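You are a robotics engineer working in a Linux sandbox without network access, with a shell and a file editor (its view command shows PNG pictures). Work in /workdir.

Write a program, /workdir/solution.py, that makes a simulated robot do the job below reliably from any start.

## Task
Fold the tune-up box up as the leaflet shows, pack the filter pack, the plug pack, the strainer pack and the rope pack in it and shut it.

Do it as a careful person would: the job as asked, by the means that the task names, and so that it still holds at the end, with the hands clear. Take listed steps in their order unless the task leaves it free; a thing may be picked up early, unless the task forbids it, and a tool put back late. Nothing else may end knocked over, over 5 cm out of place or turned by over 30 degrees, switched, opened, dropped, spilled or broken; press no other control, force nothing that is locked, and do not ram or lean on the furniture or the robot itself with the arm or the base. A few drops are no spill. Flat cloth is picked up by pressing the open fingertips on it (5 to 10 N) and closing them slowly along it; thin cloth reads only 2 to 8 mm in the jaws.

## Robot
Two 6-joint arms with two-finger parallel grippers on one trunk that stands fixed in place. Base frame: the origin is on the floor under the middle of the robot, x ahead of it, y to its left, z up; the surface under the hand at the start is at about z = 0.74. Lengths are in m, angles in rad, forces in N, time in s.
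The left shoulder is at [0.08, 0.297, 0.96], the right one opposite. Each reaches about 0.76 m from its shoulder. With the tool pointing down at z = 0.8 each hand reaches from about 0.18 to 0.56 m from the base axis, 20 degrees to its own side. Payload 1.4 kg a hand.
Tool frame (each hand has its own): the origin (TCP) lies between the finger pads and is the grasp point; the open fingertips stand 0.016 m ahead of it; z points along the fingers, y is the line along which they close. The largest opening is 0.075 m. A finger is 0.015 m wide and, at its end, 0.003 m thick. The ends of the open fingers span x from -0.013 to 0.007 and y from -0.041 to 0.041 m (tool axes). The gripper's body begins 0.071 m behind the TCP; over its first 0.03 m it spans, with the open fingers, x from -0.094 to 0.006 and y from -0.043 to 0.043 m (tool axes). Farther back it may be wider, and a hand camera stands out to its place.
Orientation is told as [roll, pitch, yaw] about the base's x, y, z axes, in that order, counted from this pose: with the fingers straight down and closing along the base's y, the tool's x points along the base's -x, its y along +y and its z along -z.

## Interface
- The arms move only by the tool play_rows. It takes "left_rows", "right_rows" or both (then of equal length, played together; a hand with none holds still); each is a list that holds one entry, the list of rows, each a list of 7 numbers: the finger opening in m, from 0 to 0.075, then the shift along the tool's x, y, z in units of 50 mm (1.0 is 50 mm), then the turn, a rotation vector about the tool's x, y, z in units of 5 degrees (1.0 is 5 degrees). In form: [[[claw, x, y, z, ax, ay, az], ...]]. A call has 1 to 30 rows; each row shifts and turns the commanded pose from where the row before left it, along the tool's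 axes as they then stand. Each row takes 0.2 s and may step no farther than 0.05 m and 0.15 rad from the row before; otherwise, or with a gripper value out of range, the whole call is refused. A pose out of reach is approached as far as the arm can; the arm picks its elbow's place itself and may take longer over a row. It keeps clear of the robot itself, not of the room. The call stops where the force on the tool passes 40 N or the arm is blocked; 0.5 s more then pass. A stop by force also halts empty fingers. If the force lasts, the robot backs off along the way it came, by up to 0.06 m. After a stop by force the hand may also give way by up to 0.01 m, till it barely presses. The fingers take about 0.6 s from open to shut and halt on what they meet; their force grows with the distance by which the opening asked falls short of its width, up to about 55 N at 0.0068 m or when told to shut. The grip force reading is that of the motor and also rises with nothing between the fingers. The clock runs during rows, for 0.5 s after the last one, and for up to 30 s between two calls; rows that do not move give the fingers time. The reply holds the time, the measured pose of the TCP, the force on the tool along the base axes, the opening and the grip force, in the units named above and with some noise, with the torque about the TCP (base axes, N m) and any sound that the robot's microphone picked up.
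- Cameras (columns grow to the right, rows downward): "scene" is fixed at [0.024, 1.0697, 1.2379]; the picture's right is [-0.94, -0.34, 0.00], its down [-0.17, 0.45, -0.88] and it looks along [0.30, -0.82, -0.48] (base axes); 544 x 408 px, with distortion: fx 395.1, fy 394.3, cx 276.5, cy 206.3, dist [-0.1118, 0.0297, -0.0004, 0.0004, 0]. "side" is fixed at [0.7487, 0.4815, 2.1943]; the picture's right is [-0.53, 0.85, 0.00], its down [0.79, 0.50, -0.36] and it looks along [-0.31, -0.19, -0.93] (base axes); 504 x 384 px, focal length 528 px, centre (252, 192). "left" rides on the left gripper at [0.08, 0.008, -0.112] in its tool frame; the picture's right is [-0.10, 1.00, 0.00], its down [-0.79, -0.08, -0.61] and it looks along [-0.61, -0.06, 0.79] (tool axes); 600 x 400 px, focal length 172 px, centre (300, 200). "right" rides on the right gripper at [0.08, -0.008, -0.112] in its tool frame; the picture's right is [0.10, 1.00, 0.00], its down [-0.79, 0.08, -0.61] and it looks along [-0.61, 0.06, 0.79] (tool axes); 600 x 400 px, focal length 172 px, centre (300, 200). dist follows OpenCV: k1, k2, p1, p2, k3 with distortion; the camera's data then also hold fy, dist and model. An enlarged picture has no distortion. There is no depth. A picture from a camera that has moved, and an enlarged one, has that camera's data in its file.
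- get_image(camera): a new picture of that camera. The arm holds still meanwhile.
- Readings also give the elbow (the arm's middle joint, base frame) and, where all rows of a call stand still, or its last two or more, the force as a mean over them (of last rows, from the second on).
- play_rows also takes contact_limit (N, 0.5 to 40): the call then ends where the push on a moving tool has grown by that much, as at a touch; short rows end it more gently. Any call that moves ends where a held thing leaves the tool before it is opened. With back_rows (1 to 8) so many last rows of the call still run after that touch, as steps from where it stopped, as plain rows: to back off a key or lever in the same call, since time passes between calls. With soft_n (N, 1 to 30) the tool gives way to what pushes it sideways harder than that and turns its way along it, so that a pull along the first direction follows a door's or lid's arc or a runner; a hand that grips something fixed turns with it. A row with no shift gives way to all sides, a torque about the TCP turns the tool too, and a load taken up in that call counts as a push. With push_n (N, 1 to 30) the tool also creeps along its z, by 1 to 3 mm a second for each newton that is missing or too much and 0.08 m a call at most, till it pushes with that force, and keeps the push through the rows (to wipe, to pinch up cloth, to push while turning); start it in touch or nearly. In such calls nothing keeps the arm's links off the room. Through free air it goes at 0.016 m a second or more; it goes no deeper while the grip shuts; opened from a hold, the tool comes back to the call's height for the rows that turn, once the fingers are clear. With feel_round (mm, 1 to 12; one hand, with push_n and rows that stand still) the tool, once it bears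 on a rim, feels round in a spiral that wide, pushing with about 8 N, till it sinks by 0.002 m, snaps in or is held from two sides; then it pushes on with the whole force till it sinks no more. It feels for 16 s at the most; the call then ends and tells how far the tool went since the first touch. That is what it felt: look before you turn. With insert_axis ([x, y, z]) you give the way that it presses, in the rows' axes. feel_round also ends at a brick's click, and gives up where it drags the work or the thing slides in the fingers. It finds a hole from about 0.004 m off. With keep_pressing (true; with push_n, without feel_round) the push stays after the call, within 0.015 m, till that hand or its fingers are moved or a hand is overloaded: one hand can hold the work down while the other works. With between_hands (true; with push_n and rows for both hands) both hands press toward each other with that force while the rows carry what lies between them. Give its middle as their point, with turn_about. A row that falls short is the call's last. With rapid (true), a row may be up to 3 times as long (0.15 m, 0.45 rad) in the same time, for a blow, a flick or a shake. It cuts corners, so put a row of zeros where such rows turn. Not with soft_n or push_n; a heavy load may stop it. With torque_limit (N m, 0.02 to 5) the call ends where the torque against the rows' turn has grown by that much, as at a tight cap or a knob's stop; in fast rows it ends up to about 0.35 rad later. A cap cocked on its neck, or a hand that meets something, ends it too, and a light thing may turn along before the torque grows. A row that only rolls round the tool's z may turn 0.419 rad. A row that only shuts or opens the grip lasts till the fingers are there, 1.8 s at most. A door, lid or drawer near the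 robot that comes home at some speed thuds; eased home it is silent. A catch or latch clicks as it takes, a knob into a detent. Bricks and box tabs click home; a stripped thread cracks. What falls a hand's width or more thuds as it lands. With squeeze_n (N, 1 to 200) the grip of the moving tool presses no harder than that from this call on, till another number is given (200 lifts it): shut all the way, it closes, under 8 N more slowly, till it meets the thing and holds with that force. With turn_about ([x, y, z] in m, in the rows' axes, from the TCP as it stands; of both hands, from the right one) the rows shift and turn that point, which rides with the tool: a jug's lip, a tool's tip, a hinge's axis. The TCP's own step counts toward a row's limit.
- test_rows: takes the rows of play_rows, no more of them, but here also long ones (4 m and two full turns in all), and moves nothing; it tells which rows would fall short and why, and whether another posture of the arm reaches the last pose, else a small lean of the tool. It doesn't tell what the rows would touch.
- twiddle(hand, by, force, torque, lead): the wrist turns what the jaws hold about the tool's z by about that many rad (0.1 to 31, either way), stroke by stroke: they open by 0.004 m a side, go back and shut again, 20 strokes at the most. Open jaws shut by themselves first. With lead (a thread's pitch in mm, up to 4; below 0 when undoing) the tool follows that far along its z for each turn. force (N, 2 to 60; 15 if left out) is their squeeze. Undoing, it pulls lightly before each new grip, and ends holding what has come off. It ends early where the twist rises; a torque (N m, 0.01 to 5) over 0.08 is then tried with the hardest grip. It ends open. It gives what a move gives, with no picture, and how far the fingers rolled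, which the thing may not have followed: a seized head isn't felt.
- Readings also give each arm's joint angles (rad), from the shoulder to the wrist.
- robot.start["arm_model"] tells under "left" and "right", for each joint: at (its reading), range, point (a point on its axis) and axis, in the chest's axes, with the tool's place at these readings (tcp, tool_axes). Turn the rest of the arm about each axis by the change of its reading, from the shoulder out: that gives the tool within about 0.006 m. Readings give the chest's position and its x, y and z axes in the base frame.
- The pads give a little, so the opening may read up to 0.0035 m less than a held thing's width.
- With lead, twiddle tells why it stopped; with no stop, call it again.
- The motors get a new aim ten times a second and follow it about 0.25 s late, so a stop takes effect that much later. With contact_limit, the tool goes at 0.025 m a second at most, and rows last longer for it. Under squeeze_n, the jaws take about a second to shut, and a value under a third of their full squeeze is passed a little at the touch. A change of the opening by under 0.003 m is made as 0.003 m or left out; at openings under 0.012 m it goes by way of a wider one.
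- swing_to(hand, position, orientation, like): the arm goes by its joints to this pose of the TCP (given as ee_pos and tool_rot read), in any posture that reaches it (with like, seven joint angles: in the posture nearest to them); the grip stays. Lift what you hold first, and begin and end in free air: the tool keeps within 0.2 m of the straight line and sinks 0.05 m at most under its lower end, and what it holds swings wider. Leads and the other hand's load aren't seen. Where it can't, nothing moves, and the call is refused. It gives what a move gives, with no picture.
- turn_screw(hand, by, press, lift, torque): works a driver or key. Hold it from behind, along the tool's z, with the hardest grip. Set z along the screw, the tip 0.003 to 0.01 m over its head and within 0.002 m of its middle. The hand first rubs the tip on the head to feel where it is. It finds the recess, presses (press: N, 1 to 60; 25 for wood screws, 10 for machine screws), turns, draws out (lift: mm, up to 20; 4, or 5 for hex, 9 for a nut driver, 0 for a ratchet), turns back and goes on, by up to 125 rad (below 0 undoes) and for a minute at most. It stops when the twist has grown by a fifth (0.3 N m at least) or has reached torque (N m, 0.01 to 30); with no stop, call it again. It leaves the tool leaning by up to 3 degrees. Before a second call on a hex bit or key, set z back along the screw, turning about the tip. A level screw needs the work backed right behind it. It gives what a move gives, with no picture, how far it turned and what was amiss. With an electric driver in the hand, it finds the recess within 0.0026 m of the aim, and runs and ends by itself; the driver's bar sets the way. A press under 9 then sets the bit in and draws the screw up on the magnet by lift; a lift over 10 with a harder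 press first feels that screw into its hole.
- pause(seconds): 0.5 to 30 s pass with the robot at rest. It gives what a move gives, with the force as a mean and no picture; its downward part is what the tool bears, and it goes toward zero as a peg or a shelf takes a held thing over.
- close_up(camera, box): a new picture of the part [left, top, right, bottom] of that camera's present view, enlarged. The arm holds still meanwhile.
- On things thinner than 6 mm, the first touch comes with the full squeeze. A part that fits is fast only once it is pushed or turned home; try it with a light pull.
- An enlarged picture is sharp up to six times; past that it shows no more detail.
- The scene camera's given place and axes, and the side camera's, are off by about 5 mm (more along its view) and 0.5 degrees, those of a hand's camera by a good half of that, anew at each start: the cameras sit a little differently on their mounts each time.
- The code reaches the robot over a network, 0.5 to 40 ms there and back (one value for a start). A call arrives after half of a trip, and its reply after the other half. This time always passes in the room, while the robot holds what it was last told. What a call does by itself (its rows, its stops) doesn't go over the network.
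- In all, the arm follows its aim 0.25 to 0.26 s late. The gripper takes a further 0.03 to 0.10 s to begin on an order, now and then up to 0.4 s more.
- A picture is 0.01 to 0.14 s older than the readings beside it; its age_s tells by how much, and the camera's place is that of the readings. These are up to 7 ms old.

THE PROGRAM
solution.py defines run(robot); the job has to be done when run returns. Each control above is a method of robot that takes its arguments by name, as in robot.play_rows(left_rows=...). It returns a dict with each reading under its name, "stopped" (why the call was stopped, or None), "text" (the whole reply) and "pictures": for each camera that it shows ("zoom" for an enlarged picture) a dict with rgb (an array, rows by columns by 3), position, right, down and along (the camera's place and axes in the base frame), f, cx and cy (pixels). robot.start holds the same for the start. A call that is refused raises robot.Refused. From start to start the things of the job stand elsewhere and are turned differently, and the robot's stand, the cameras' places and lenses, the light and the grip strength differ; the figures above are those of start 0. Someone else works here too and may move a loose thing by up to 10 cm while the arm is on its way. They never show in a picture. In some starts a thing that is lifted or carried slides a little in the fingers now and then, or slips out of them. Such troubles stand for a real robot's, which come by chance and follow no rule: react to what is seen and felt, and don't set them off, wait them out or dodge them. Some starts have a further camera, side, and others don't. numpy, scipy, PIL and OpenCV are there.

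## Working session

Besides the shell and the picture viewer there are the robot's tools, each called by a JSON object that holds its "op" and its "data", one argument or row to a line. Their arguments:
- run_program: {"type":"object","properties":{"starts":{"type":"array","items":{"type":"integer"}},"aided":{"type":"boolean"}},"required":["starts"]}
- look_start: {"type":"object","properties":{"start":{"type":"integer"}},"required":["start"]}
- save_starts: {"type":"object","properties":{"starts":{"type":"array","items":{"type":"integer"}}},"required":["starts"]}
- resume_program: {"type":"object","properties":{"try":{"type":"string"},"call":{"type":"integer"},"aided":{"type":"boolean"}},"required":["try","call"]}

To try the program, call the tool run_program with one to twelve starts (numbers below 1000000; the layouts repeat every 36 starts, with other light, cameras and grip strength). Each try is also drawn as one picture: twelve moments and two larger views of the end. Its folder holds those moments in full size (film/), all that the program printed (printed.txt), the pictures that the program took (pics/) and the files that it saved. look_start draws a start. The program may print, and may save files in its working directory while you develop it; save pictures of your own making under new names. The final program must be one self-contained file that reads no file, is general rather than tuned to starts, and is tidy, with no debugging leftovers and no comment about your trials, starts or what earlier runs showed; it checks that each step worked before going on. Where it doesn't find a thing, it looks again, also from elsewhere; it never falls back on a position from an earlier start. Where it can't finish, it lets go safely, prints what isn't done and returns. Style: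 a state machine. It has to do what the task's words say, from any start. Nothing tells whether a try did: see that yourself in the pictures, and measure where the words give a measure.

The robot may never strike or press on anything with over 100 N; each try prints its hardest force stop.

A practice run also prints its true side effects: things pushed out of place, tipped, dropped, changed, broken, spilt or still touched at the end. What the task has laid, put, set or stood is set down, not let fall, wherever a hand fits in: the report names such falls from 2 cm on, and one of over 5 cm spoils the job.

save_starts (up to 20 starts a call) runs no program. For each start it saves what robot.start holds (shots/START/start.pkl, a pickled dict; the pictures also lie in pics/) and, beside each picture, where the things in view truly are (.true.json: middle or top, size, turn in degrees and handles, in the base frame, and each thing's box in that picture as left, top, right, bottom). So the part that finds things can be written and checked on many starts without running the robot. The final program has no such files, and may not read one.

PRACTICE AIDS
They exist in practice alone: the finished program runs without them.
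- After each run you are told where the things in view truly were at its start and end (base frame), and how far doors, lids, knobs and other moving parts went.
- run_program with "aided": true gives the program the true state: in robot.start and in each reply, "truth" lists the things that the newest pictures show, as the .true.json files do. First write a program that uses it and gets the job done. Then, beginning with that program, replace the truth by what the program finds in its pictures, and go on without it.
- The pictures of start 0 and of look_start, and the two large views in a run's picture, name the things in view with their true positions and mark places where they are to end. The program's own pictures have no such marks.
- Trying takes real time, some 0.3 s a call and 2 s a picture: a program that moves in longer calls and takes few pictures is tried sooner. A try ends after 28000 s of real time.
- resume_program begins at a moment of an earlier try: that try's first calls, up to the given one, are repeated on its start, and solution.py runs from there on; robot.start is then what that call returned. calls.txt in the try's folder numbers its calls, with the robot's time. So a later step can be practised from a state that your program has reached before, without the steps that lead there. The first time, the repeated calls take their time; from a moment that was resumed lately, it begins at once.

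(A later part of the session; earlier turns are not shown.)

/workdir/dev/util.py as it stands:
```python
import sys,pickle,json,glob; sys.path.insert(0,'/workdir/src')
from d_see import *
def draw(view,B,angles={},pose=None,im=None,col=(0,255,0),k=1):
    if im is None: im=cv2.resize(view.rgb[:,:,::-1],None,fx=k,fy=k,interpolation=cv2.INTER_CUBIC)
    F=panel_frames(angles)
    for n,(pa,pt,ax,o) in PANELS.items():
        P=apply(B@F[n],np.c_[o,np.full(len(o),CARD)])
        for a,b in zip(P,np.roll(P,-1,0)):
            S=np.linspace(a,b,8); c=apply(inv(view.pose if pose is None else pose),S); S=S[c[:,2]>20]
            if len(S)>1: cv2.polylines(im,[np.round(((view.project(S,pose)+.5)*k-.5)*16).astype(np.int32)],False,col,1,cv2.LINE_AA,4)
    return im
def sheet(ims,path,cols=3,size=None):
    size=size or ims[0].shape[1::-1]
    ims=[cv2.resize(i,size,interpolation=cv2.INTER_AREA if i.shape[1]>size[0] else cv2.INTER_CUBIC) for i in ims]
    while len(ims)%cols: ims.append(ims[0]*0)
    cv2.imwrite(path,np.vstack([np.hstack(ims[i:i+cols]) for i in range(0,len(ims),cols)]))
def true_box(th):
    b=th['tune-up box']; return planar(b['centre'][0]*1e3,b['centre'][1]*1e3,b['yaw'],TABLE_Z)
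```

```bash
cd /workdir; cat dev/run.py; cat dev/st.py; grep -n "tuck\|press\|home\|taken\|backed\|swept\|holding" runs/132_start201/log.txt | tail -40 | cut -c1-260
```

```text
"""Development wrapper: logs, saves views and states. solution.py: from run import *"""
import sys; sys.path.insert(0,'/workdir/src'); sys.path.insert(0,'/workdir/dev')
import builtins,pickle,os,copy,time,glob
def ints(v): return ','.join(str(int(round(x))) for x in v)
builtins.ints=ints
def wrap(a,p=360.): return (a+p/2)%p-p/2
from j_job import *
from util import draw,sheet,true_box
np.set_printoptions(precision=1,suppress=True,linewidth=200)
NAMES={'left side':'near side','right side':'far side','left front ear':'near front ear','right front ear':'far front ear','left back ear':'near back ear','right back ear':'far back ear','front wall':'front','wall top':'ridge','inner wall':'inner','back wall':'back','lid':'lid','lid flap':'flap','left lid wing':'near wing','right lid wing':'far wing'}
SHORT={'near side':'nS','far side':'fS','near front ear':'nFE','far front ear':'fFE','near back ear':'nBE','far back ear':'fBE','front':'F','ridge':'R','inner':'I','back':'B','lid':'L','flap':'T','near wing':'nW','far wing':'fW'}
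def true_angles(reply): return {NAMES[t['name'][12:]]:t['now'] for t in reply.get('truth',[]) if t['name'][12:] in NAMES}
def tthing(reply,name='tune-up box'): return next((t for t in reply.get('truth',[]) if t['name']==name),None)
class Counting:
    def __init__(s,r): s.f=open('texts.txt','w'); s.r=r; s.n=0; s.start=r.start; s.Refused=r.Refused; s.last=r.start
    def __getattr__(s,k):
        f=getattr(s.r,k)
        if not callable(f): return f
        def g(**a):
            s.n+=1; s.last=f(**a)
            if k not in ('get_image','close_up'): s.f.write(f"[{s.n}] {k} "+str({x:y for x,y in a.items() if 'rows' not in x})+' '+str(s.last.get('text')).replace('\n',' | ')+'\n'); s.f.flush()
            return s.last
        return g
class Dev(Job):
    """Everything goes to log.txt; only lines that matter are printed."""
    stop_at=None; keep_views=True; verbose=False
    def __init__(s,robot):
        if 'left_ee_pos' not in robot.start: robot.start=robot.pause(seconds=0.5)
        super().__init__(Counting(robot)); s.ang={}; s.shown={}; s.k=0; s.tb=None; s.logf=open('log.txt','w')
        mv=s.hands.move
        def loud(*a,**k):
            r=mv(*a,**k)
            if r: s.note('#   !! '+r[:40]+r[52:90],*a[0])
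            elif s.verbose: s.note('#    .',*a[0])
            return r
        s.hands.move=loud
    def truth(s):
        r=s.hands.robot.last; s.ang.update(true_angles(r)); s.tb=tthing(r) or s.tb
    def note(s,text,*hands):
        if 'take hold of the blank: -' in text: return
        s.truth(); r=s.hands.reply; out=f"[{s.hands.robot.n}] {r['time']:.0f}s {text.lstrip('#')}"
        new=[k for k in CREASES if k in s.ang and abs(s.ang[k]-s.shown.get(k,0))>1.5]; s.shown.update({k:s.ang[k] for k in new})
        if new: out+=' {'+' '.join(f'{SHORT[k]}={s.ang[k]:.0f}' for k in new)+'}'
        if s.tb:
            b=np.array([s.tb['centre'][0]*1e3,s.tb['centre'][1]*1e3,s.tb['yaw']]); d=b-getattr(s,'b0',b)
            if np.abs(d).max()>1.5 or not hasattr(s,'b0'): s.b0=b; out+=f' <moved {ints(d)}>'
        for h in hands:
            T=inv(s.estimate.box())@s.where(h); Bx=s.estimate.box()[:3,:3]
            out+=f" | {h[0]} {ints(apply(T,(1,0,TIP)))} F={ints(Bx.T@s.hands.force(h))} g={s.hands.gap(h):.1f}/{r[h+'_grip_force']:.0f}N"
        if hands and r.get('heard'): out+=f" heard={r['heard']}"
        s.logf.write(out+'\n'); s.logf.flush()
    def view(s,cam,around=None):
        v=super().view(cam,around); s.truth(); s.k+=1; v.k=s.k; v.truth=s.hands.robot.last.get('truth')
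        return v
    def dump(s,views,tag):
        if not s.keep_views: return
        vs=[]
        for v in views:
            w=copy.copy(v); w.hsv=w.card=w.warm=None; w.rgb=cv2.imencode('.png',v.rgb)[1]; w.hidden=np.packbits(v.hidden>.5); w.robot=np.packbits(v.robot>0); w.box=np.packbits(v.box>0); vs.append(w)
        pickle.dump(dict(views=vs,est=s.estimate,unsure=s.unsure,things=s.things,packed=s.packed,ang=s.ang,box=s.tb),open(f'{tag}{views[-1].k:03d}.pkl','wb'))
    def fit_box(s,views,span,turn):
        s.dump(views,'v'); u=set(s.unsure); ok=super().fit_box(views,span,turn); E=s.estimate; a=E.angles(); b=s.tb
        off=[f"{SHORT[k]}={a[k]:.0f}"+(f"/{s.ang[k]:.0f}" if k in s.ang else '') for k in CREASES if k in u or (k in s.ang and abs(a[k]-s.ang[k])>6)]
        err=E.x[E.part['place']]-[b['centre'][0]*1e3,b['centre'][1]*1e3,b['yaw']] if b and E.lying_on=='floor' else None
        s.note(f"#   v{views[-1].k} at {ints(E.x[E.part['place']])} {' '.join(off)}"+(f" ERR {ints(err)}" if err is not None and (np.abs(err)>(7,7,2)).any() else ''))
        return ok
    def sight(s,view,name,doubt):
        s.dump([view],'p'); ok=super().sight(view,name,doubt); t=tthing({'truth':view.truth or []},name+' pack')
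        if ok and t: P=s.pose_of(name); s.note(f"#   p{view.k} {name} off by {ints(P[:2,3]-np.array(t['centre'][:2])*1e3)} {wrap(heading(P[:,0])-t['yaw'],180):.0f}")
        return ok
    def see_held(s,hand,name,grasp):
        g=super().see_held(hand,name,grasp); return g
    def note_edges(s,views): s.dump(views,'e')
    def find_table_edges(s):
        super().find_table_edges(); s.note('edges '+' '.join(f'{o:.0f}/{heading(n):.1f}' for n,o in s.edges))
    def recover(s):
        s.note('RECOVER '+s.why); super().recover()
    why=''
    def step(s):
        s.save()
        if s.stop_at and s.stop_at(s): raise SystemExit
        s.note('== '+s.state); t=time.process_time()
        try: return super().step()
        except Trouble as e: s.why=str(e); raise
    SAVED=('estimate','things','packed','gains','unsure','firm','calm','edges','held','state','tries','learnt','ang','k')
    def save(s):
        d={k:getattr(s,k) for k in s.SAVED}; d['hands']=(s.hands.told,s.hands.grip); d['pics']={k:dict(p,rgb=np.zeros_like(p['rgb'])[:,:,:1].repeat(3,2)) for k,p in s.hands.robot.start['pictures'].items()}
        import gzip; pickle.dump(d,gzip.open(f's{s.hands.robot.n:04d}.pkl','wb',1))
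    def load(s,run,n):
        import gzip; d=pickle.load(gzip.open(glob.glob(f'/workdir/runs/{run if "_" in run else run+"_start*"}/s{n:04d}.pkl')[0],'rb'))
        s.hands.told,s.hands.grip=d.pop('hands')
        for k,p in d.pop('pics').items(): s.hands.robot.start.setdefault('pictures',{})[k]=p
        s.__dict__.update(d); s.hands.robot.n+=n
def go(robot,resume=None,stop_at=None,tweak=None):
    R=Dev(robot); R.stop_at=stop_at
    if resume: R.load(*resume)
    if tweak: tweak(R)
    try: R.run()
    except SystemExit: pass
    finally: R.note('END '+R.state); print('END',R.state,R.hands.robot.n)
    return R
def load_views(path):
    d=pickle.load(open(path,'rb'))
    for v in d['views']:
        v.rgb=cv2.imdecode(v.rgb,1); h,w=v.rgb.shape[:2]
        v.hidden=np.unpackbits(v.hidden)[:h*w].reshape(h,w).astype(np.float32); v.robot=np.unpackbits(v.robot)[:h*w].reshape(h,w)
        if hasattr(v,'box'): v.box=np.unpackbits(v.box)[:h*w].reshape(h,w)
        v.hsv=cv2.cvtColor(cv2.GaussianBlur(v.rgb.astype(np.float32)/255,(0,0),0.6),cv2.COLOR_RGB2HSV).transpose(2,0,1)
        v.card=card_likeness(v.rgb); v.warm=v.rgb[...,0].astype(np.float32)-v.rgb[...,2]
    return d
import sys; sys.path.insert(0,'/workdir/dev')
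from run import *
import gzip,pickle
class Rb:
    Refused=Exception
    def __init__(s): s.start=pickle.load(open('/workdir/shots/21/start.pkl','rb'))
def load(run,n):
    R=Job(Rb()); R.note=lambda *a:None
    d=pickle.load(gzip.open(glob.glob(f'/workdir/runs/{run}*/s{n:04d}.pkl')[0],'rb')); R.hands.told,R.hands.grip=d.pop('hands'); d.pop('pics'); R.__dict__.update(d); return R
281:[326] 510s pressed | l 122,57,2 F=-1,0,20 g=60.1/0N
299:[348] 540s pressed | l 118,58,2 F=3,-1,19 g=55.8/0N
317:[370] 571s pressed | l 106,58,2 F=0,-1,17 g=74.2/0N
331:[387] 608s pressed | r -100,-69,2 F=-1,2,20 g=5.3/1N
343:[406] 648s pressed | r 91,-41,1 F=4,1,18 g=4.3/0N
355:[425] 691s pressed | l -1,49,3 F=0,0,17 g=0.0/35N
367:[442] 735s pressed | l -2,53,3 F=-2,0,16 g=0.0/35N
380:[460] 776s pressed | l -10,-163,1 F=0,1,22 g=70.9/0N
409:[494] 825s pressed | l -34,58,3 F=0,1,16 g=0.0/40N
465:[564] 935s pressed | l 111,236,0 F=-1,1,22 g=57.1/0N
488:[593] 976s pressed | l 112,237,1 F=3,-2,20 g=51.8/0N
506:[616] 1007s pressed | l 111,237,0 F=0,1,22 g=47.9/0N
524:[640] 1038s pressed | l 92,237,2 F=2,-1,16 g=74.9/0N
537:[656] 1069s pressed | l -51,325,3 F=2,-1,24 g=57.8/0N
562:[687] 1111s pressed | l -50,324,3 F=3,1,21 g=52.5/0N
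580:[710] 1139s pressed | l -50,323,4 F=1,0,23 g=48.8/0N
610:[747] 1196s pressed | l -116,238,-2 F=-1,-1,20 g=57.4/1N
629:[771] 1228s pressed | l -115,220,3 F=-1,-2,20 g=49.5/0N
647:[794] 1258s pressed | l -98,245,3 F=-2,-1,21 g=74.6/0N
793:[925] 1472s pressed | r -3,-83,56 F=3,-1,10 g=0.0/38N
794:[925] 1472s holding | r -3,-83,56 F=3,-1,10 g=0.0/38N
797:[929] 1483s swept {B=90 L=50 nBE=90} | l 0,50,91 F=0,0,4 g=0.0/36N
798:[931] 1490s taken {L=62 fBE=90} | l 1,52,89 F=-1,-1,1 g=0.0/36N | r 1,-59,122 F=2,2,1 g=47.9/0N
799:[932] 1494s backed | l -1,93,37 F=-1,1,1 g=0.0/36N | r 1,-59,122 F=1,1,0 g=47.9/0N
800:[933] 1496s tuck 63 85 x=0,0,0 {B=87 L=71 T=65} | l -1,93,37 F=0,1,-1 g=0.0/36N | r 0,-59,111 F=2,1,0 g=40.3/1N
801:[934] 1497s tuck 63 85 x=-0,4,1 {T=68} | l -1,94,37 F=-1,1,0 g=0.0/36N | r 0,-57,112 F=0,-2,0 g=40.3/0N
802:[935] 1498s tuck 64 102 x=-0,4,1 {B=86 L=73 T=86} | l 0,94,37 F=-2,1,0 g=0.0/36N | r 0,-56,106 F=-1,-3,2 g=35.3/0N
803:[936] 1499s tuck 64 102 x=-1,6,2 {T=88} | l 0,95,37 F=-2,1,0 g=0.0/36N | r 0,-54,108 F=-1,-4,1 g=35.3/1N
804:[937] 1501s tuck 66 113 x=-1,6,2 {T=101} <moved 0,2,0> | l 0,95,37 F=-1,3,0 g=0.0/36N | r 0,-53,102 F=-1,-4,2 g=31.4/1N
805:[938] 1502s tuck 66 113 x=-3,8,3 | l 0,95,36 F=-1,4,1 g=0.0/36N | r 0,-52,101 F=1,-5,2 g=31.7/1N
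806:[939] 1502s tuck 66 113 x=-5,8,4 {T=104} | l 0,95,36 F=-2,5,0 g=0.0/36N | r 0,-52,102 F=-2,-5,1 g=31.7/2N
807:[940] 1504s tuck 72 113 x=-5,8,4 {L=79 T=109} | l 0,95,36 F=-2,4,0 g=0.0/36N | r 0,-54,87 F=0,-4,2 g=31.7/1N
808:[941] 1505s tuck 77 110 x=-5,8,4 {L=83} | l 0,95,36 F=-2,3,0 g=0.0/36N | r 0,-57,75 F=-1,-4,1 g=31.4/1N
809:[942] 1506s tuck 77 110 x=-6,6,5 {T=106} | l 0,94,36 F=0,5,-1 g=0.0/37N | r 1,-58,75 F=-3,-4,1 g=31.4/1N
810:[943] 1508s press 80 {T=92} <moved 1,-4,0> | l 0,94,36 F=1,-1,-1 g=0.0/36N | r 1,-66,71 F=1,1,-1 g=41.6/0N
811:[944] 1509s press 82 <moved 0,-2,-1> | l 0,94,36 F=1,0,0 g=0.0/36N | r 1,-71,70 F=-1,-1,1 g=48.5/0N
812:[945] 1511s press 84 {B=87 L=86} | l 0,94,36 F=1,0,0 g=0.0/37N | r 2,-74,71 F=-1,-1,0 g=51.5/0N
813:[946] 1512s press 88 {L=90 T=90} | l 0,95,36 F=1,-1,-1 g=0.0/36N | r 1,-76,64 F=-3,-2,1 g=51.5/0N
814:[947] 1513s press 92 {L=94 T=86} | l 0,95,36 F=1,-1,0 g=0.0/36N | r 1,-75,57 F=-2,-2,3 g=51.5/0N
815:[948] 1518s home | r 1,-75,57 F=-2,-1,2 g=51.5/0N
```

```bash
cd /workdir; ls runs/131_start201/pics | tail -80 | head -24; cat /tmp/sides.py | head -40; python3 /tmp/sides.py 2>/dev/null | tail -30; cat src/c_box.py | head -60; cat dev/util.py | grep -n "def sheet" -A14
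```

```text
816_zoom.json
816_zoom.png
818_left.json
818_left.png
831_left.json
831_left.png
832_zoom.json
832_zoom.png
834_left.json
834_left.png
842_left.json
842_left.png
843_zoom.json
843_zoom.png
844_zoom.json
844_zoom.png
847_right.json
847_right.png
854_right.json
854_right.png
855_right.json
855_right.png
864_right.json
864_right.png
import glob,re,sys
for f in sorted(glob.glob('runs/1[123][0-9]_*/log.txt'))+sorted(glob.glob('runs/1[0][0-9]_*/log.txt'))[:0]:
    a={}; out=[]; st=None; n=0; mx=0; work=0; seen=False
    for l in open(f):
        m=re.search(r'\{([^}]*)\}',l)
        if m:
            for kv in m[1].split():
                k,v=kv.split('='); a[k]=int(v)
        s=lambda:f"{a.get('nS')}/{a.get('fS')}"
        m=re.search(r'== (\w+)',l)
        if m and m[1]!=st:
            st=m[1]
            if st in('turn_ears','roll_front_wall'): out.append(st[:4]+' '+s())
            if st=='raise_back_wall': out.append('LOCKED'); break
        if 'gripped' in l and st in('turn_ears','roll_front_wall'): b=s(); w=re.search(r'\| (\w) (-?\d+)',l); dr=1
        if 'dragged' in l and st in('turn_ears','roll_front_wall'): seen=True
        elif seen and ' at ' in l: out.append(f"drag({w[1]}{w[2]}) "+s()); seen=False
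        if 'sweep' in l:
            if n%14==0 and not mx: out.append('SWEEP '+s()+f" E{a.get('nFE')}/{a.get('fFE')}")
            mx=max(mx,1,int(re.search(r'F=-?\d+,-?\d+,(-?\d+)',l)[1])); I=a.get('I')
        if ' work' in l: work+=1
    if mx: print(f[5:-8],' '.join(out),'Fmax',mx,'Iend',I,'work',work)
114_start2 roll 76/82 drag(l-102) 80/82 SWEEP 80/82 E81/87 Fmax 23 Iend 110 work 6
118_start1 turn 83/83 drag(l-100) 83/83 roll 78/83 drag(l-101) 83/83 SWEEP 83/83 E82/87 LOCKED Fmax 22 Iend 112 work 3
118_start10 turn 80/82 roll 77/82 drag(l100) 77/82 SWEEP 77/82 E83/84 LOCKED Fmax 26 Iend 109 work 6
118_start11 turn 84/82 roll 82/82 drag(l-100) 85/82 SWEEP 85/82 E85/76 LOCKED Fmax 25 Iend 113 work 3
118_start12 turn 83/80 drag(l-100) 83/80 roll 78/80 drag(l-84) 83/80 SWEEP 83/80 E80/86 LOCKED Fmax 21 Iend 109 work 9
118_start14 turn 78/83 drag(l-102) 78/83 roll 75/84 drag(l-102) 78/84 SWEEP 78/84 E79/87 LOCKED Fmax 25 Iend 112 work 6
118_start28 turn 79/84 roll 74/84 drag(l-103) 80/84 SWEEP 80/84 E84/84 LOCKED Fmax 24 Iend 108 work 6
118_start35 turn 81/80 roll 77/79 drag(l-103) 82/79 SWEEP 82/79 E81/82 LOCKED Fmax 27 Iend 112 work 6
118_start6 turn 77/80 drag(l-102) 77/80 roll 73/81 drag(l-104) 78/81 SWEEP 78/81 E83/84 LOCKED Fmax 26 Iend 108 work 6
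118_start7 turn 82/83 drag(l-100) 83/83 roll 77/84 drag(l-102) 83/84 SWEEP 83/84 E83/85 LOCKED Fmax 16 Iend 115 work 6
118_start8 turn 82/83 roll 80/83 drag(l-101) 83/83 SWEEP 83/83 E85/74 LOCKED Fmax 27 Iend 109 work 6
121_start38 turn 81/80 roll 76/80 SWEEP 76/80 E82/85 LOCKED Fmax 26 Iend 109 work 6
121_start39 turn 82/83 roll 78/79 drag(l-103) 83/79 drag(l-100) 83/79 SWEEP 83/79 E82/86 LOCKED Fmax 26 Iend 110 work 6
121_start40 turn 79/81 drag(l-101) 79/81 roll 75/81 SWEEP 75/81 E83/88 LOCKED Fmax 24 Iend 112 work 6
121_start51 turn 79/84 roll 76/83 drag(l-103) 80/83 SWEEP 80/83 E78/87 LOCKED Fmax 25 Iend 110 work 6
121_start52 turn 80/80 roll 75/81 drag(l-101) 80/81 SWEEP 80/81 E83/85 LOCKED Fmax 27 Iend 110 work 3
121_start53 turn 79/80 drag(l-100) 79/80 roll 73/80 drag(l-101) 79/80 SWEEP 79/80 E83/87 LOCKED Fmax 23 Iend 108 work 6
121_start54 turn 78/83 roll 76/82 drag(l-103) 79/84 SWEEP 79/84 E84/82 LOCKED Fmax 31 Iend 117 work 6
121_start55 turn 80/80 roll 75/80 drag(l-102) 80/80 SWEEP 80/80 E80/86 LOCKED Fmax 30 Iend 92 work 6
121_start56 turn 82/84 drag(l-99) 83/84 roll 78/84 drag(l-101) 83/84 SWEEP 83/84 E83/85 LOCKED Fmax 19 Iend 112 work 6
121_start57 turn 82/79 roll 77/78 drag(l-101) 82/78 SWEEP 82/78 E81/88 LOCKED Fmax 29 Iend 102 work 6
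121_start58 turn 84/79 drag(l-100) 84/79 roll 78/79 SWEEP 78/79 E84/87 LOCKED Fmax 25 Iend 110 work 6
121_start59 turn 83/83 roll 77/83 SWEEP 77/83 E84/82 LOCKED Fmax 26 Iend 109 work 3
128_start77 turn 79/81 drag(l-100) 79/81 drag(l-99) 79/81 drag(l-100) 80/81 roll 75/81 SWEEP 75/81 E83/84 LOCKED Fmax 26 Iend 111 work 6
130_start101 turn 80/80 roll 74/80 drag(l-103) 80/80 SWEEP 80/80 E83/85 LOCKED Fmax 27 Iend 109 work 9
130_start102 turn 80/83 drag(l-101) 80/83 roll 74/83 drag(l99) 74/83 SWEEP 74/83 E82/79 LOCKED Fmax 31 Iend 93 work 9
130_start103 turn 82/80 drag(l-99) 82/80 drag(l-100) 82/80 drag(l-99) 82/80 roll 77/81 drag(l-103) 83/81 SWEEP 83/81 E82/86 LOCKED Fmax 25 Iend 110 work 6
130_start104 turn 80/83 drag(l-102) 80/83 roll 75/84 drag(l-104) 80/84 SWEEP 80/84 E79/86 LOCKED Fmax 26 Iend 112 work 6
132_start201 turn 79/77 roll 76/76 SWEEP 76/76 E80/86 LOCKED Fmax 27 Iend 107 work 6
132_start204 turn 82/80 roll 76/80 drag(l-102) 82/80 SWEEP 82/80 E83/86 LOCKED Fmax 25 Iend 110 work 9
from b_arm import *


# ---------------------------------------------------------------- the box

CARD = 3.0
FLUTE = 7.65
TABLE_Z = 740.0


def mirrored(outline):
    return [(-u, v) for u, v in outline[::-1]]


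def symmetric(half):
    return half + mirrored(half)


def build_panels():
    """Panel name -> (parent, point on its crease, crease axis, outline), in the flat blank.

    The origin lies on the table under the middle of the floor; the lid is toward +v.
    """
    ear = [(100, 83.5), (148, 83.5), (148, 124), (138, 143.2), (100, 143.2)]
    wing = [(92.5, 146.3), (100, 148), (110, 154.3), (120, 164), (129, 179), (137.2, 195.3), (137.2, 278.7),
            (92.5, 295.6)]
    panels = {
        "floor": (None, (0, 0), X, symmetric([(96.5, -86.6), (96.5, 86.6)])),
        "front": ("floor", (0, -86.6), -X, symmetric([(98, -140), (98, -86.6)])),
        "ridge": ("front", (0, -139.7), -X, symmetric([(94.3, -146.4), (94.5, -140)])),
        "inner": ("ridge", (0, -146.4), -X, symmetric([(36, -198), (38, -201), (68, -201), (70, -198),
                                                       (91, -198), (94.3, -146.4)])),
        "back": ("floor", (0, 86.6), X, symmetric([(96.5, 86.6), (96.5, 140)])),
        "lid": ("back", (0, 139.7), X, symmetric([(92.5, 140), (92.5, 302.7)])),
        "flap": ("lid", (0, 302.3), X, symmetric([(87, 302.7), (76, 347.5)])),
    }
    for name, s in (("near", -1), ("far", 1)):
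        def place(outline, s=s):
            return outline if s > 0 else mirrored(outline)
        panels[name + " side"] = ("floor", (s * 96.5, 0), -s * Y,
                                  place([(96.5, -83.5), (149.7, -83.5), (149.7, 83.5), (96.5, 83.5)]))
        panels[name + " front ear"] = (name + " side", (0, -83.2), -X, place([(u, -v) for u, v in ear[::-1]]))
        panels[name + " back ear"] = (name + " side", (0, 83.2), X, place(ear))
        panels[name + " wing"] = ("lid", (s * 92.5, 0), -s * Y, place(wing))
    return {name: (parent, np.array([*point, CARD / 2]), axis, np.array(outline, float))
            for name, (parent, point, axis, outline) in panels.items()}


PANELS = build_panels()
CREASES = [name for name in PANELS if name != "floor"]


def panel_frames(angles):
    """Where each panel of the flat blank goes under the given crease angles."""
    frames = {"floor": np.eye(4)}
    for name in CREASES:
        parent, point, axis, _ = PANELS[name]
        frames[name] = frames[parent] @ turn_about(point, axis, angles.get(name, 0.0))
    return frames

12:def sheet(ims,path,cols=3,size=None):
13-    size=size or ims[0].shape[1::-1]
14-    ims=[cv2.resize(i,size,interpolation=cv2.INTER_AREA if i.shape[1]>size[0] else cv2.INTER_CUBIC) for i in ims]
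15-    while len(ims)%cols: ims.append(ims[0]*0)
16-    cv2.imwrite(path,np.vstack([np.hstack(ims[i:i+cols]) for i in range(0,len(ims),cols)]))
17-def true_box(th):
18-    b=th['tune-up box']; return planar(b['centre'][0]*1e3,b['centre'][1]*1e3,b['yaw'],TABLE_Z)
```

```bash
cd /workdir; cat runs/131_start204/printed.txt; cat runs/129_start104/printed.txt; awk 'NR>=440 && NR<=600' runs/131_start204/calls.txt | awk '{printf "%s:%s:%s ", $1,$2,substr($4,1,1)}'; echo; ls runs/132_start204/s0*.pkl | xargs -n1 basename | tr '\n' ' '; echo; grep -n "== " runs/132_start204/log.txt | sed -n 1,45p | cut -c1-100
```

```text
roll_front_wall: the arm was stopped: stopped in row 7 (right hand): the force on the tool passed its limit at 41 N (the readings are from after the stop); the commanded pose is now the measured one
roll_front_wall: the arm was stopped: out of reach
roll_front_wall: the arm was stopped: stopped in row 4 (right hand): the force on the tool passed its limit at 53 N (the readings are from after the stop); the commanded pose is now the measured one
roll_front_wall: the arm was stopped: stopped in row 5 (right hand): the force on the tool passed its limit at 54 N (the readings are from after the stop); the commanded pose is now the measured one
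Not done: stopped at 'roll front wall' (can't lock the front wall).
make_room: the rope pack is not in the fingers
Not done: stopped at 'roll front wall' (can't lock the front wall).
440:745.3:p 441:746.7:p 442:747.8:p 443:748.8:p 444:754.3:p 445:757.4:p 446:758.5:p 447:759.5:p 448:761.8:p 449:761.8:g 450:761.9:c 451:766.8:p 452:766.8:g 453:768.5:p 454:769.7:p 455:770.6:p 456:771.5:p 457:772.7:p 458:775.2:p 459:775.2:g 460:777.0:p 461:777.9:p 462:779.3:p 463:780.4:p 464:781.7:p 465:783.0:p 466:784.4:p 467:785.7:p 468:787.0:p 469:788.2:p 470:789.5:p 471:790.6:p 472:791.8:p 473:792.9:p 474:793.9:p 475:795.0:p 476:800.8:p 477:806.5:p 478:808.8:p 479:809.5:p 480:812.2:p 481:813.1:p 482:814.2:p 483:815.8:p 484:816.9:p 485:818.0:p 486:819.8:p 487:824.9:p 488:828.5:p 489:828.5:c 490:828.6:g 491:828.6:g 492:830.9:g 493:831.0:c 494:831.2:c 495:831.4:c 496:837.5:p 497:837.5:g 498:837.6:c 499:839.7:p 500:840.9:p 501:841.8:p 502:842.7:p 503:844.1:p 504:847.0:p 505:847.0:g 506:848.8:p 507:849.7:p 508:851.0:p 509:852.2:p 510:853.5:p 511:854.8:p 512:856.2:p 513:857.5:p 514:858.8:p 515:860.0:p 516:861.3:p 517:862.9:p 518:864.1:p 519:865.2:p 520:866.1:p 521:867.2:p 522:869.0:p 523:870.1:p 524:872.2:p 525:873.1:p 526:874.9:p 527:875.6:p 528:876.3:p 529:880.9:p 530:884.7:p 531:884.7:c 532:884.7:g 533:884.8:g 534:886.9:g 535:887.0:c 536:887.1:c 537:900.3:p 538:900.3:g 539:900.4:c 540:902.3:p 541:903.2:p 542:906.1:p 543:908.0:p 544:908.9:p 545:909.9:p 546:911.0:p 547:912.3:p 548:912.3:g 549:912.4:c 550:916.5:p 551:916.5:g 552:918.3:p 553:919.4:p 554:920.4:p 555:921.3:p 556:922.4:p 557:925.0:p 558:925.0:g 559:926.7:p 560:928.1:p 561:929.2:p 562:930.5:p 563:931.9:p 564:933.2:p 565:934.5:p 566:935.9:p 567:937.0:p 568:938.3:p 569:939.5:p 570:940.6:p 571:941.7:p 572:942.7:p 573:943.6:p 574:945.3:p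 575:946.6:p 576:948.4:p 577:949.1:p 578:951.1:p 579:952.0:p 580:953.1:p 581:954.7:p 582:955.8:p 583:956.9:p 584:958.7:p 585:961.8:p 586:965.6:p 587:965.6:c 588:965.6:g 589:965.7:g 590:967.6:g 591:967.7:c 592:967.9:c 593:972.0:p 594:972.0:g 595:972.1:c 596:974.3:p 597:975.4:p 598:976.3:p 599:977.5:p 600:980.2:p 
s0000.pkl s0063.pkl s0069.pkl s0081.pkl s0093.pkl s0100.pkl s0109.pkl s0115.pkl s0124.pkl s0135.pkl s0142.pkl s0151.pkl s0184.pkl s0206.pkl s0228.pkl s0242.pkl s0284.pkl s0306.pkl s0329.pkl s0346.pkl s0361.pkl s0381.pkl s0401.pkl s0419.pkl s0436.pkl s0470.pkl s0529.pkl s0543.pkl s0573.pkl s0596.pkl s0620.pkl s0636.pkl s0665.pkl s0688.pkl s0711.pkl s0741.pkl s0763.pkl s0785.pkl s0801.pkl s0813.pkl s0825.pkl s0833.pkl s0847.pkl s0854.pkl s0866.pkl s0873.pkl s0881.pkl s0887.pkl s0898.pkl s0906.pkl s0917.pkl s0952.pkl 
1:[0] 0s == survey <moved 0,0,0>
72:[63] 110s == make_room
77:[69] 122s == make_room
89:[81] 139s == make_room
103:[93] 150s == make_room
109:[100] 165s == make_room
118:[109] 177s == make_room
124:[115] 188s == make_room
132:[124] 203s == make_room
142:[135] 226s == make_room
147:[142] 243s == make_room
155:[151] 256s == make_room
156:[151] 256s == raise_sides
183:[184] 304s == raise_sides
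201:[206] 334s == raise_sides
219:[228] 362s == raise_sides
232:[242] 388s == raise_sides
267:[284] 450s == raise_sides
285:[306] 480s == raise_sides
303:[329] 511s == raise_sides
316:[346] 539s == raise_sides
329:[361] 570s == raise_sides
330:[361] 570s == turn_ears
342:[381] 612s == turn_ears
354:[401] 654s == turn_ears
366:[419] 697s == turn_ears
378:[436] 738s == turn_ears
379:[436] 738s == roll_front_wall
406:[470] 794s == roll_front_wall
453:[529] 874s == roll_front_wall
454:[529] 874s == raise_back_wall
465:[543] 914s == raise_back_wall
466:[543] 914s == fold_lid_edges
488:[573] 958s == fold_lid_edges
506:[596] 989s == fold_lid_edges
524:[620] 1020s == fold_lid_edges
537:[636] 1049s == fold_lid_edges
561:[665] 1091s == fold_lid_edges
579:[688] 1120s == fold_lid_edges
597:[711] 1148s == fold_lid_edges
622:[741] 1195s == fold_lid_edges
640:[763] 1224s == fold_lid_edges
658:[785] 1252s == fold_lid_edges
671:[801] 1281s == fold_lid_edges
672:[801] 1281s == set_tray_down
```

```bash
cd /workdir; python3 - <<'E'
import sys; sys.path.insert(0,'dev')
import cv2,glob,numpy as np
fs=sorted(glob.glob('runs/131_start201/pics/*.png'))
fs=[f for f in fs if 880<=int(f.split('/')[-1].split('_')[0])<=937]
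print(fs)
ims=[cv2.resize(cv2.imread(f),(660,440)) for f in fs]
while len(ims)%3: ims.append(ims[0]*0)
cv2.imwrite('view/a.png',np.vstack([np.hstack(ims[i:i+3]) for i in range(0,len(ims),3)]))
E
sed -n '/def search/,/def scan/p' src/d_see.py; sed -n '/def scan/,/def fit/p' src/d_see.py | head -50; sed -n '/^def locate/,/^def /p' src/d_see.py
```

```text
['runs/131_start201/pics/887_right.png', 'runs/131_start201/pics/888_zoom.png', 'runs/131_start201/pics/889_zoom.png', 'runs/131_start201/pics/891_right.png', 'runs/131_start201/pics/900_right.png', 'runs/131_start201/pics/901_right.png', 'runs/131_start201/pics/910_right.png', 'runs/131_start201/pics/911_zoom.png', 'runs/131_start201/pics/913_right.png', 'runs/131_start201/pics/920_right.png', 'runs/131_start201/pics/926_right.png', 'runs/131_start201/pics/929_right.png', 'runs/131_start201/pics/937_right.png']
    def search(self, views, span, turn):
        """Looks for the box round its last place; returns the state with the place found."""
        x, index = self.x.copy(), self.part["place"]

        def sightings_at(place, depths):
            x[index] = place
            return [(view, view.card, edge_pairs(view, self.frames(x), depths)) for view in views]

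        x[index] = locate(sightings_at, x[index], span, turn)[0]
        return x

    def scan(self, views, x, crease):
    def scan(self, views, x, crease):
        """Tries a crease at all angles and enters the one that agrees best with the pictures; unseen, it stays as it was."""
        index = [self.crease_index(name) for name in ((crease, "inner") if crease == "ridge" else (crease,))]
        angles = np.arange(0, 94 if crease.endswith(" ear") else 111, 3.0)
        scores, before = [], x[index].sum()
        for angle in angles:
            x[index] = angle / len(index)
            scores.append(sum(agreement(view, self.frames(x), crease) for view in views) - 0.5 * abs(angle - before))
        x[index] = angles[np.argmax(scores)] / len(index)
        self.loosen(index, 5.0, x[index])

    def fit(self, views, x):
def locate(sightings_at, place, span, turn):
    """Searches round a place (x, y, yaw), first coarsely, then finely; returns the best place and its score."""
    for spans, steps, depths in (((span, span, turn), (12, 12, 5), (9, 20)), ((9, 9, 4), (3, 3, 1.3), (4, 8))):
        move, score = best_shift(sightings_at(place, depths), np.array([*place[:2], TABLE_Z]), spans, steps)
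        place = place + move
    return place, score


def flutes(view, F, ear):
```

View /workdir/view/a.png

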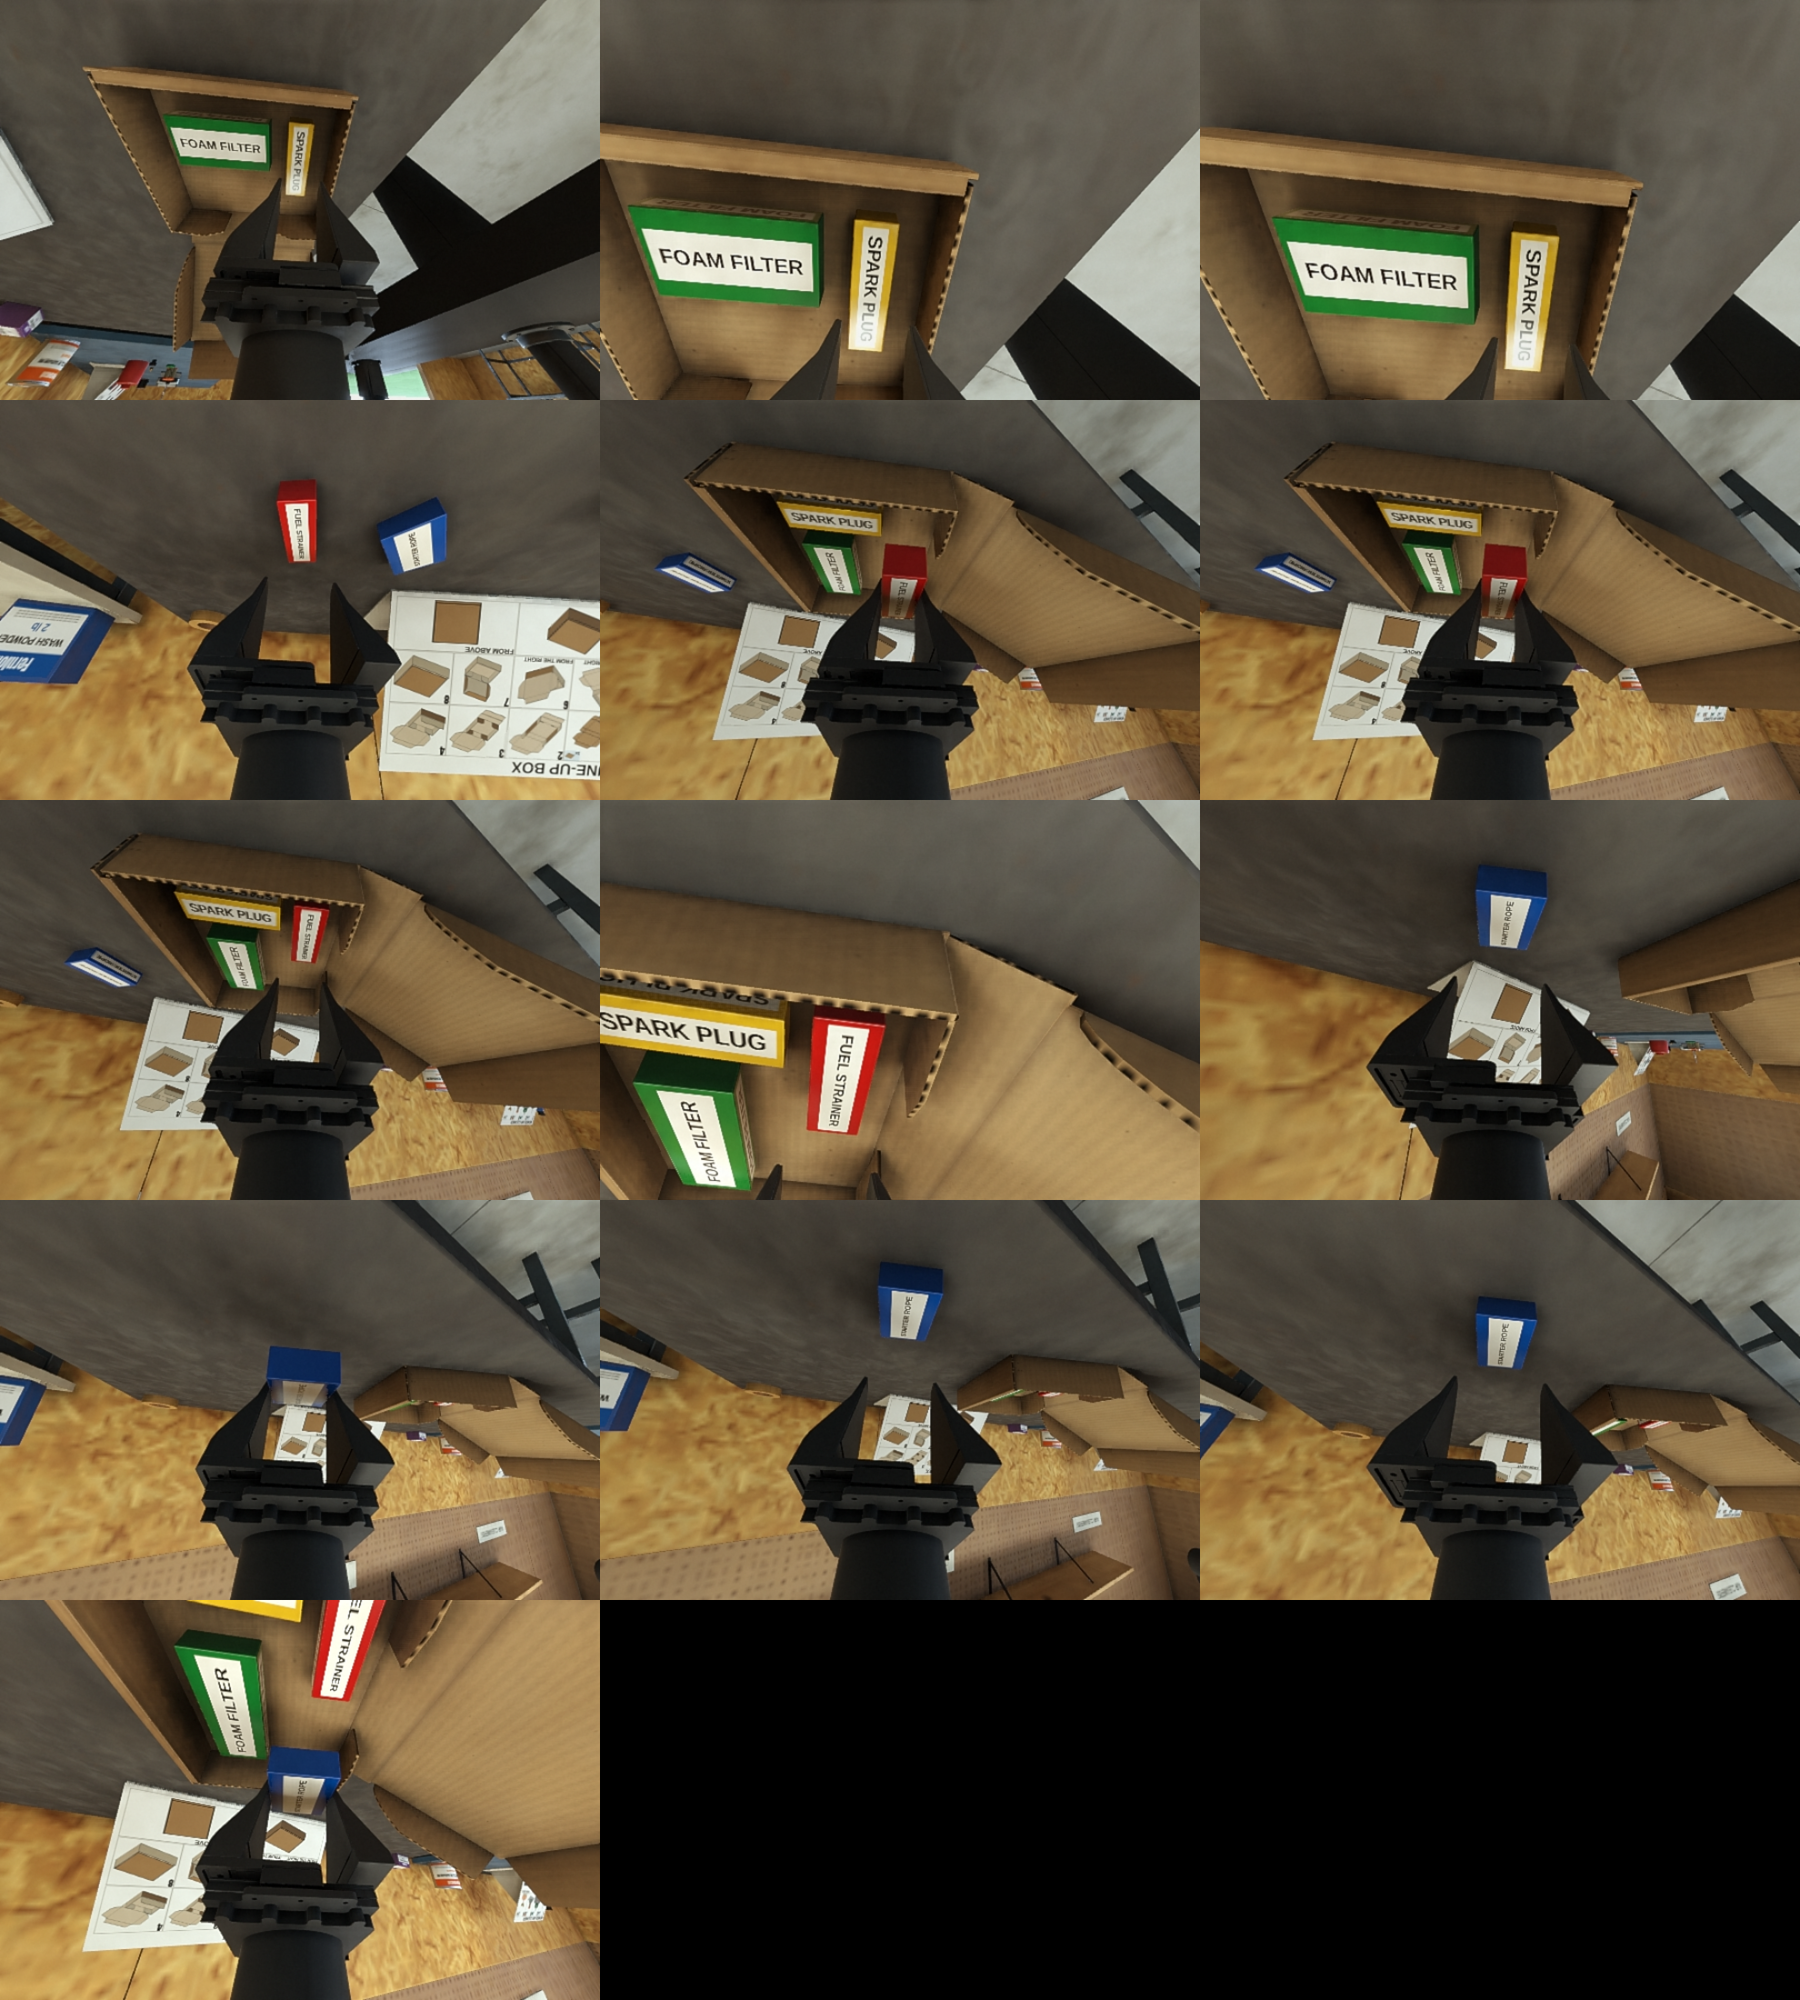

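```bash
cd /workdir; ls runs/131_start201/pics/*.png | xargs -n1 basename | sort -n | awk -F_ '$1>937' | head -22 | tr '\n' ' '; python3 - <<'E'
import cv2,glob,numpy as np
fs=sorted(glob.glob('runs/131_start201/pics/*.png'),key=lambda f:int(f.split('/')[-1].split('_')[0]))
fs=[f for f in fs if 945<=int(f.split('/')[-1].split('_')[0])][:12]
print(fs)
ims=[cv2.resize(cv2.imread(f),(500,334)) for f in fs]
while len(ims)%3: ims.append(ims[0]*0)
cv2.imwrite('view/a.png',np.vstack([np.hstack(ims[i:i+3]) for i in range(0,len(ims),3)]))
E
```

```text
938_right.png 948_right.png 950_right.png 958_left.png 992_zoom.png 993_left.png 994_right.png 995_zoom.png 996_left.png 997_right.png 998_zoom.png 999_left.png 1000_right.png 1001_zoom.png 1002_left.png 1003_right.png 1004_zoom.png 1005_left.png 1006_right.png 1007_zoom.png 1008_left.png 1009_right.png ['runs/131_start201/pics/948_right.png', 'runs/131_start201/pics/950_right.png', 'runs/131_start201/pics/958_left.png', 'runs/131_start201/pics/992_zoom.png', 'runs/131_start201/pics/993_left.png', 'runs/131_start201/pics/994_right.png', 'runs/131_start201/pics/995_zoom.png', 'runs/131_start201/pics/996_left.png', 'runs/131_start201/pics/997_right.png', 'runs/131_start201/pics/998_zoom.png', 'runs/131_start201/pics/999_left.png', 'runs/131_start201/pics/1000_right.png']
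```

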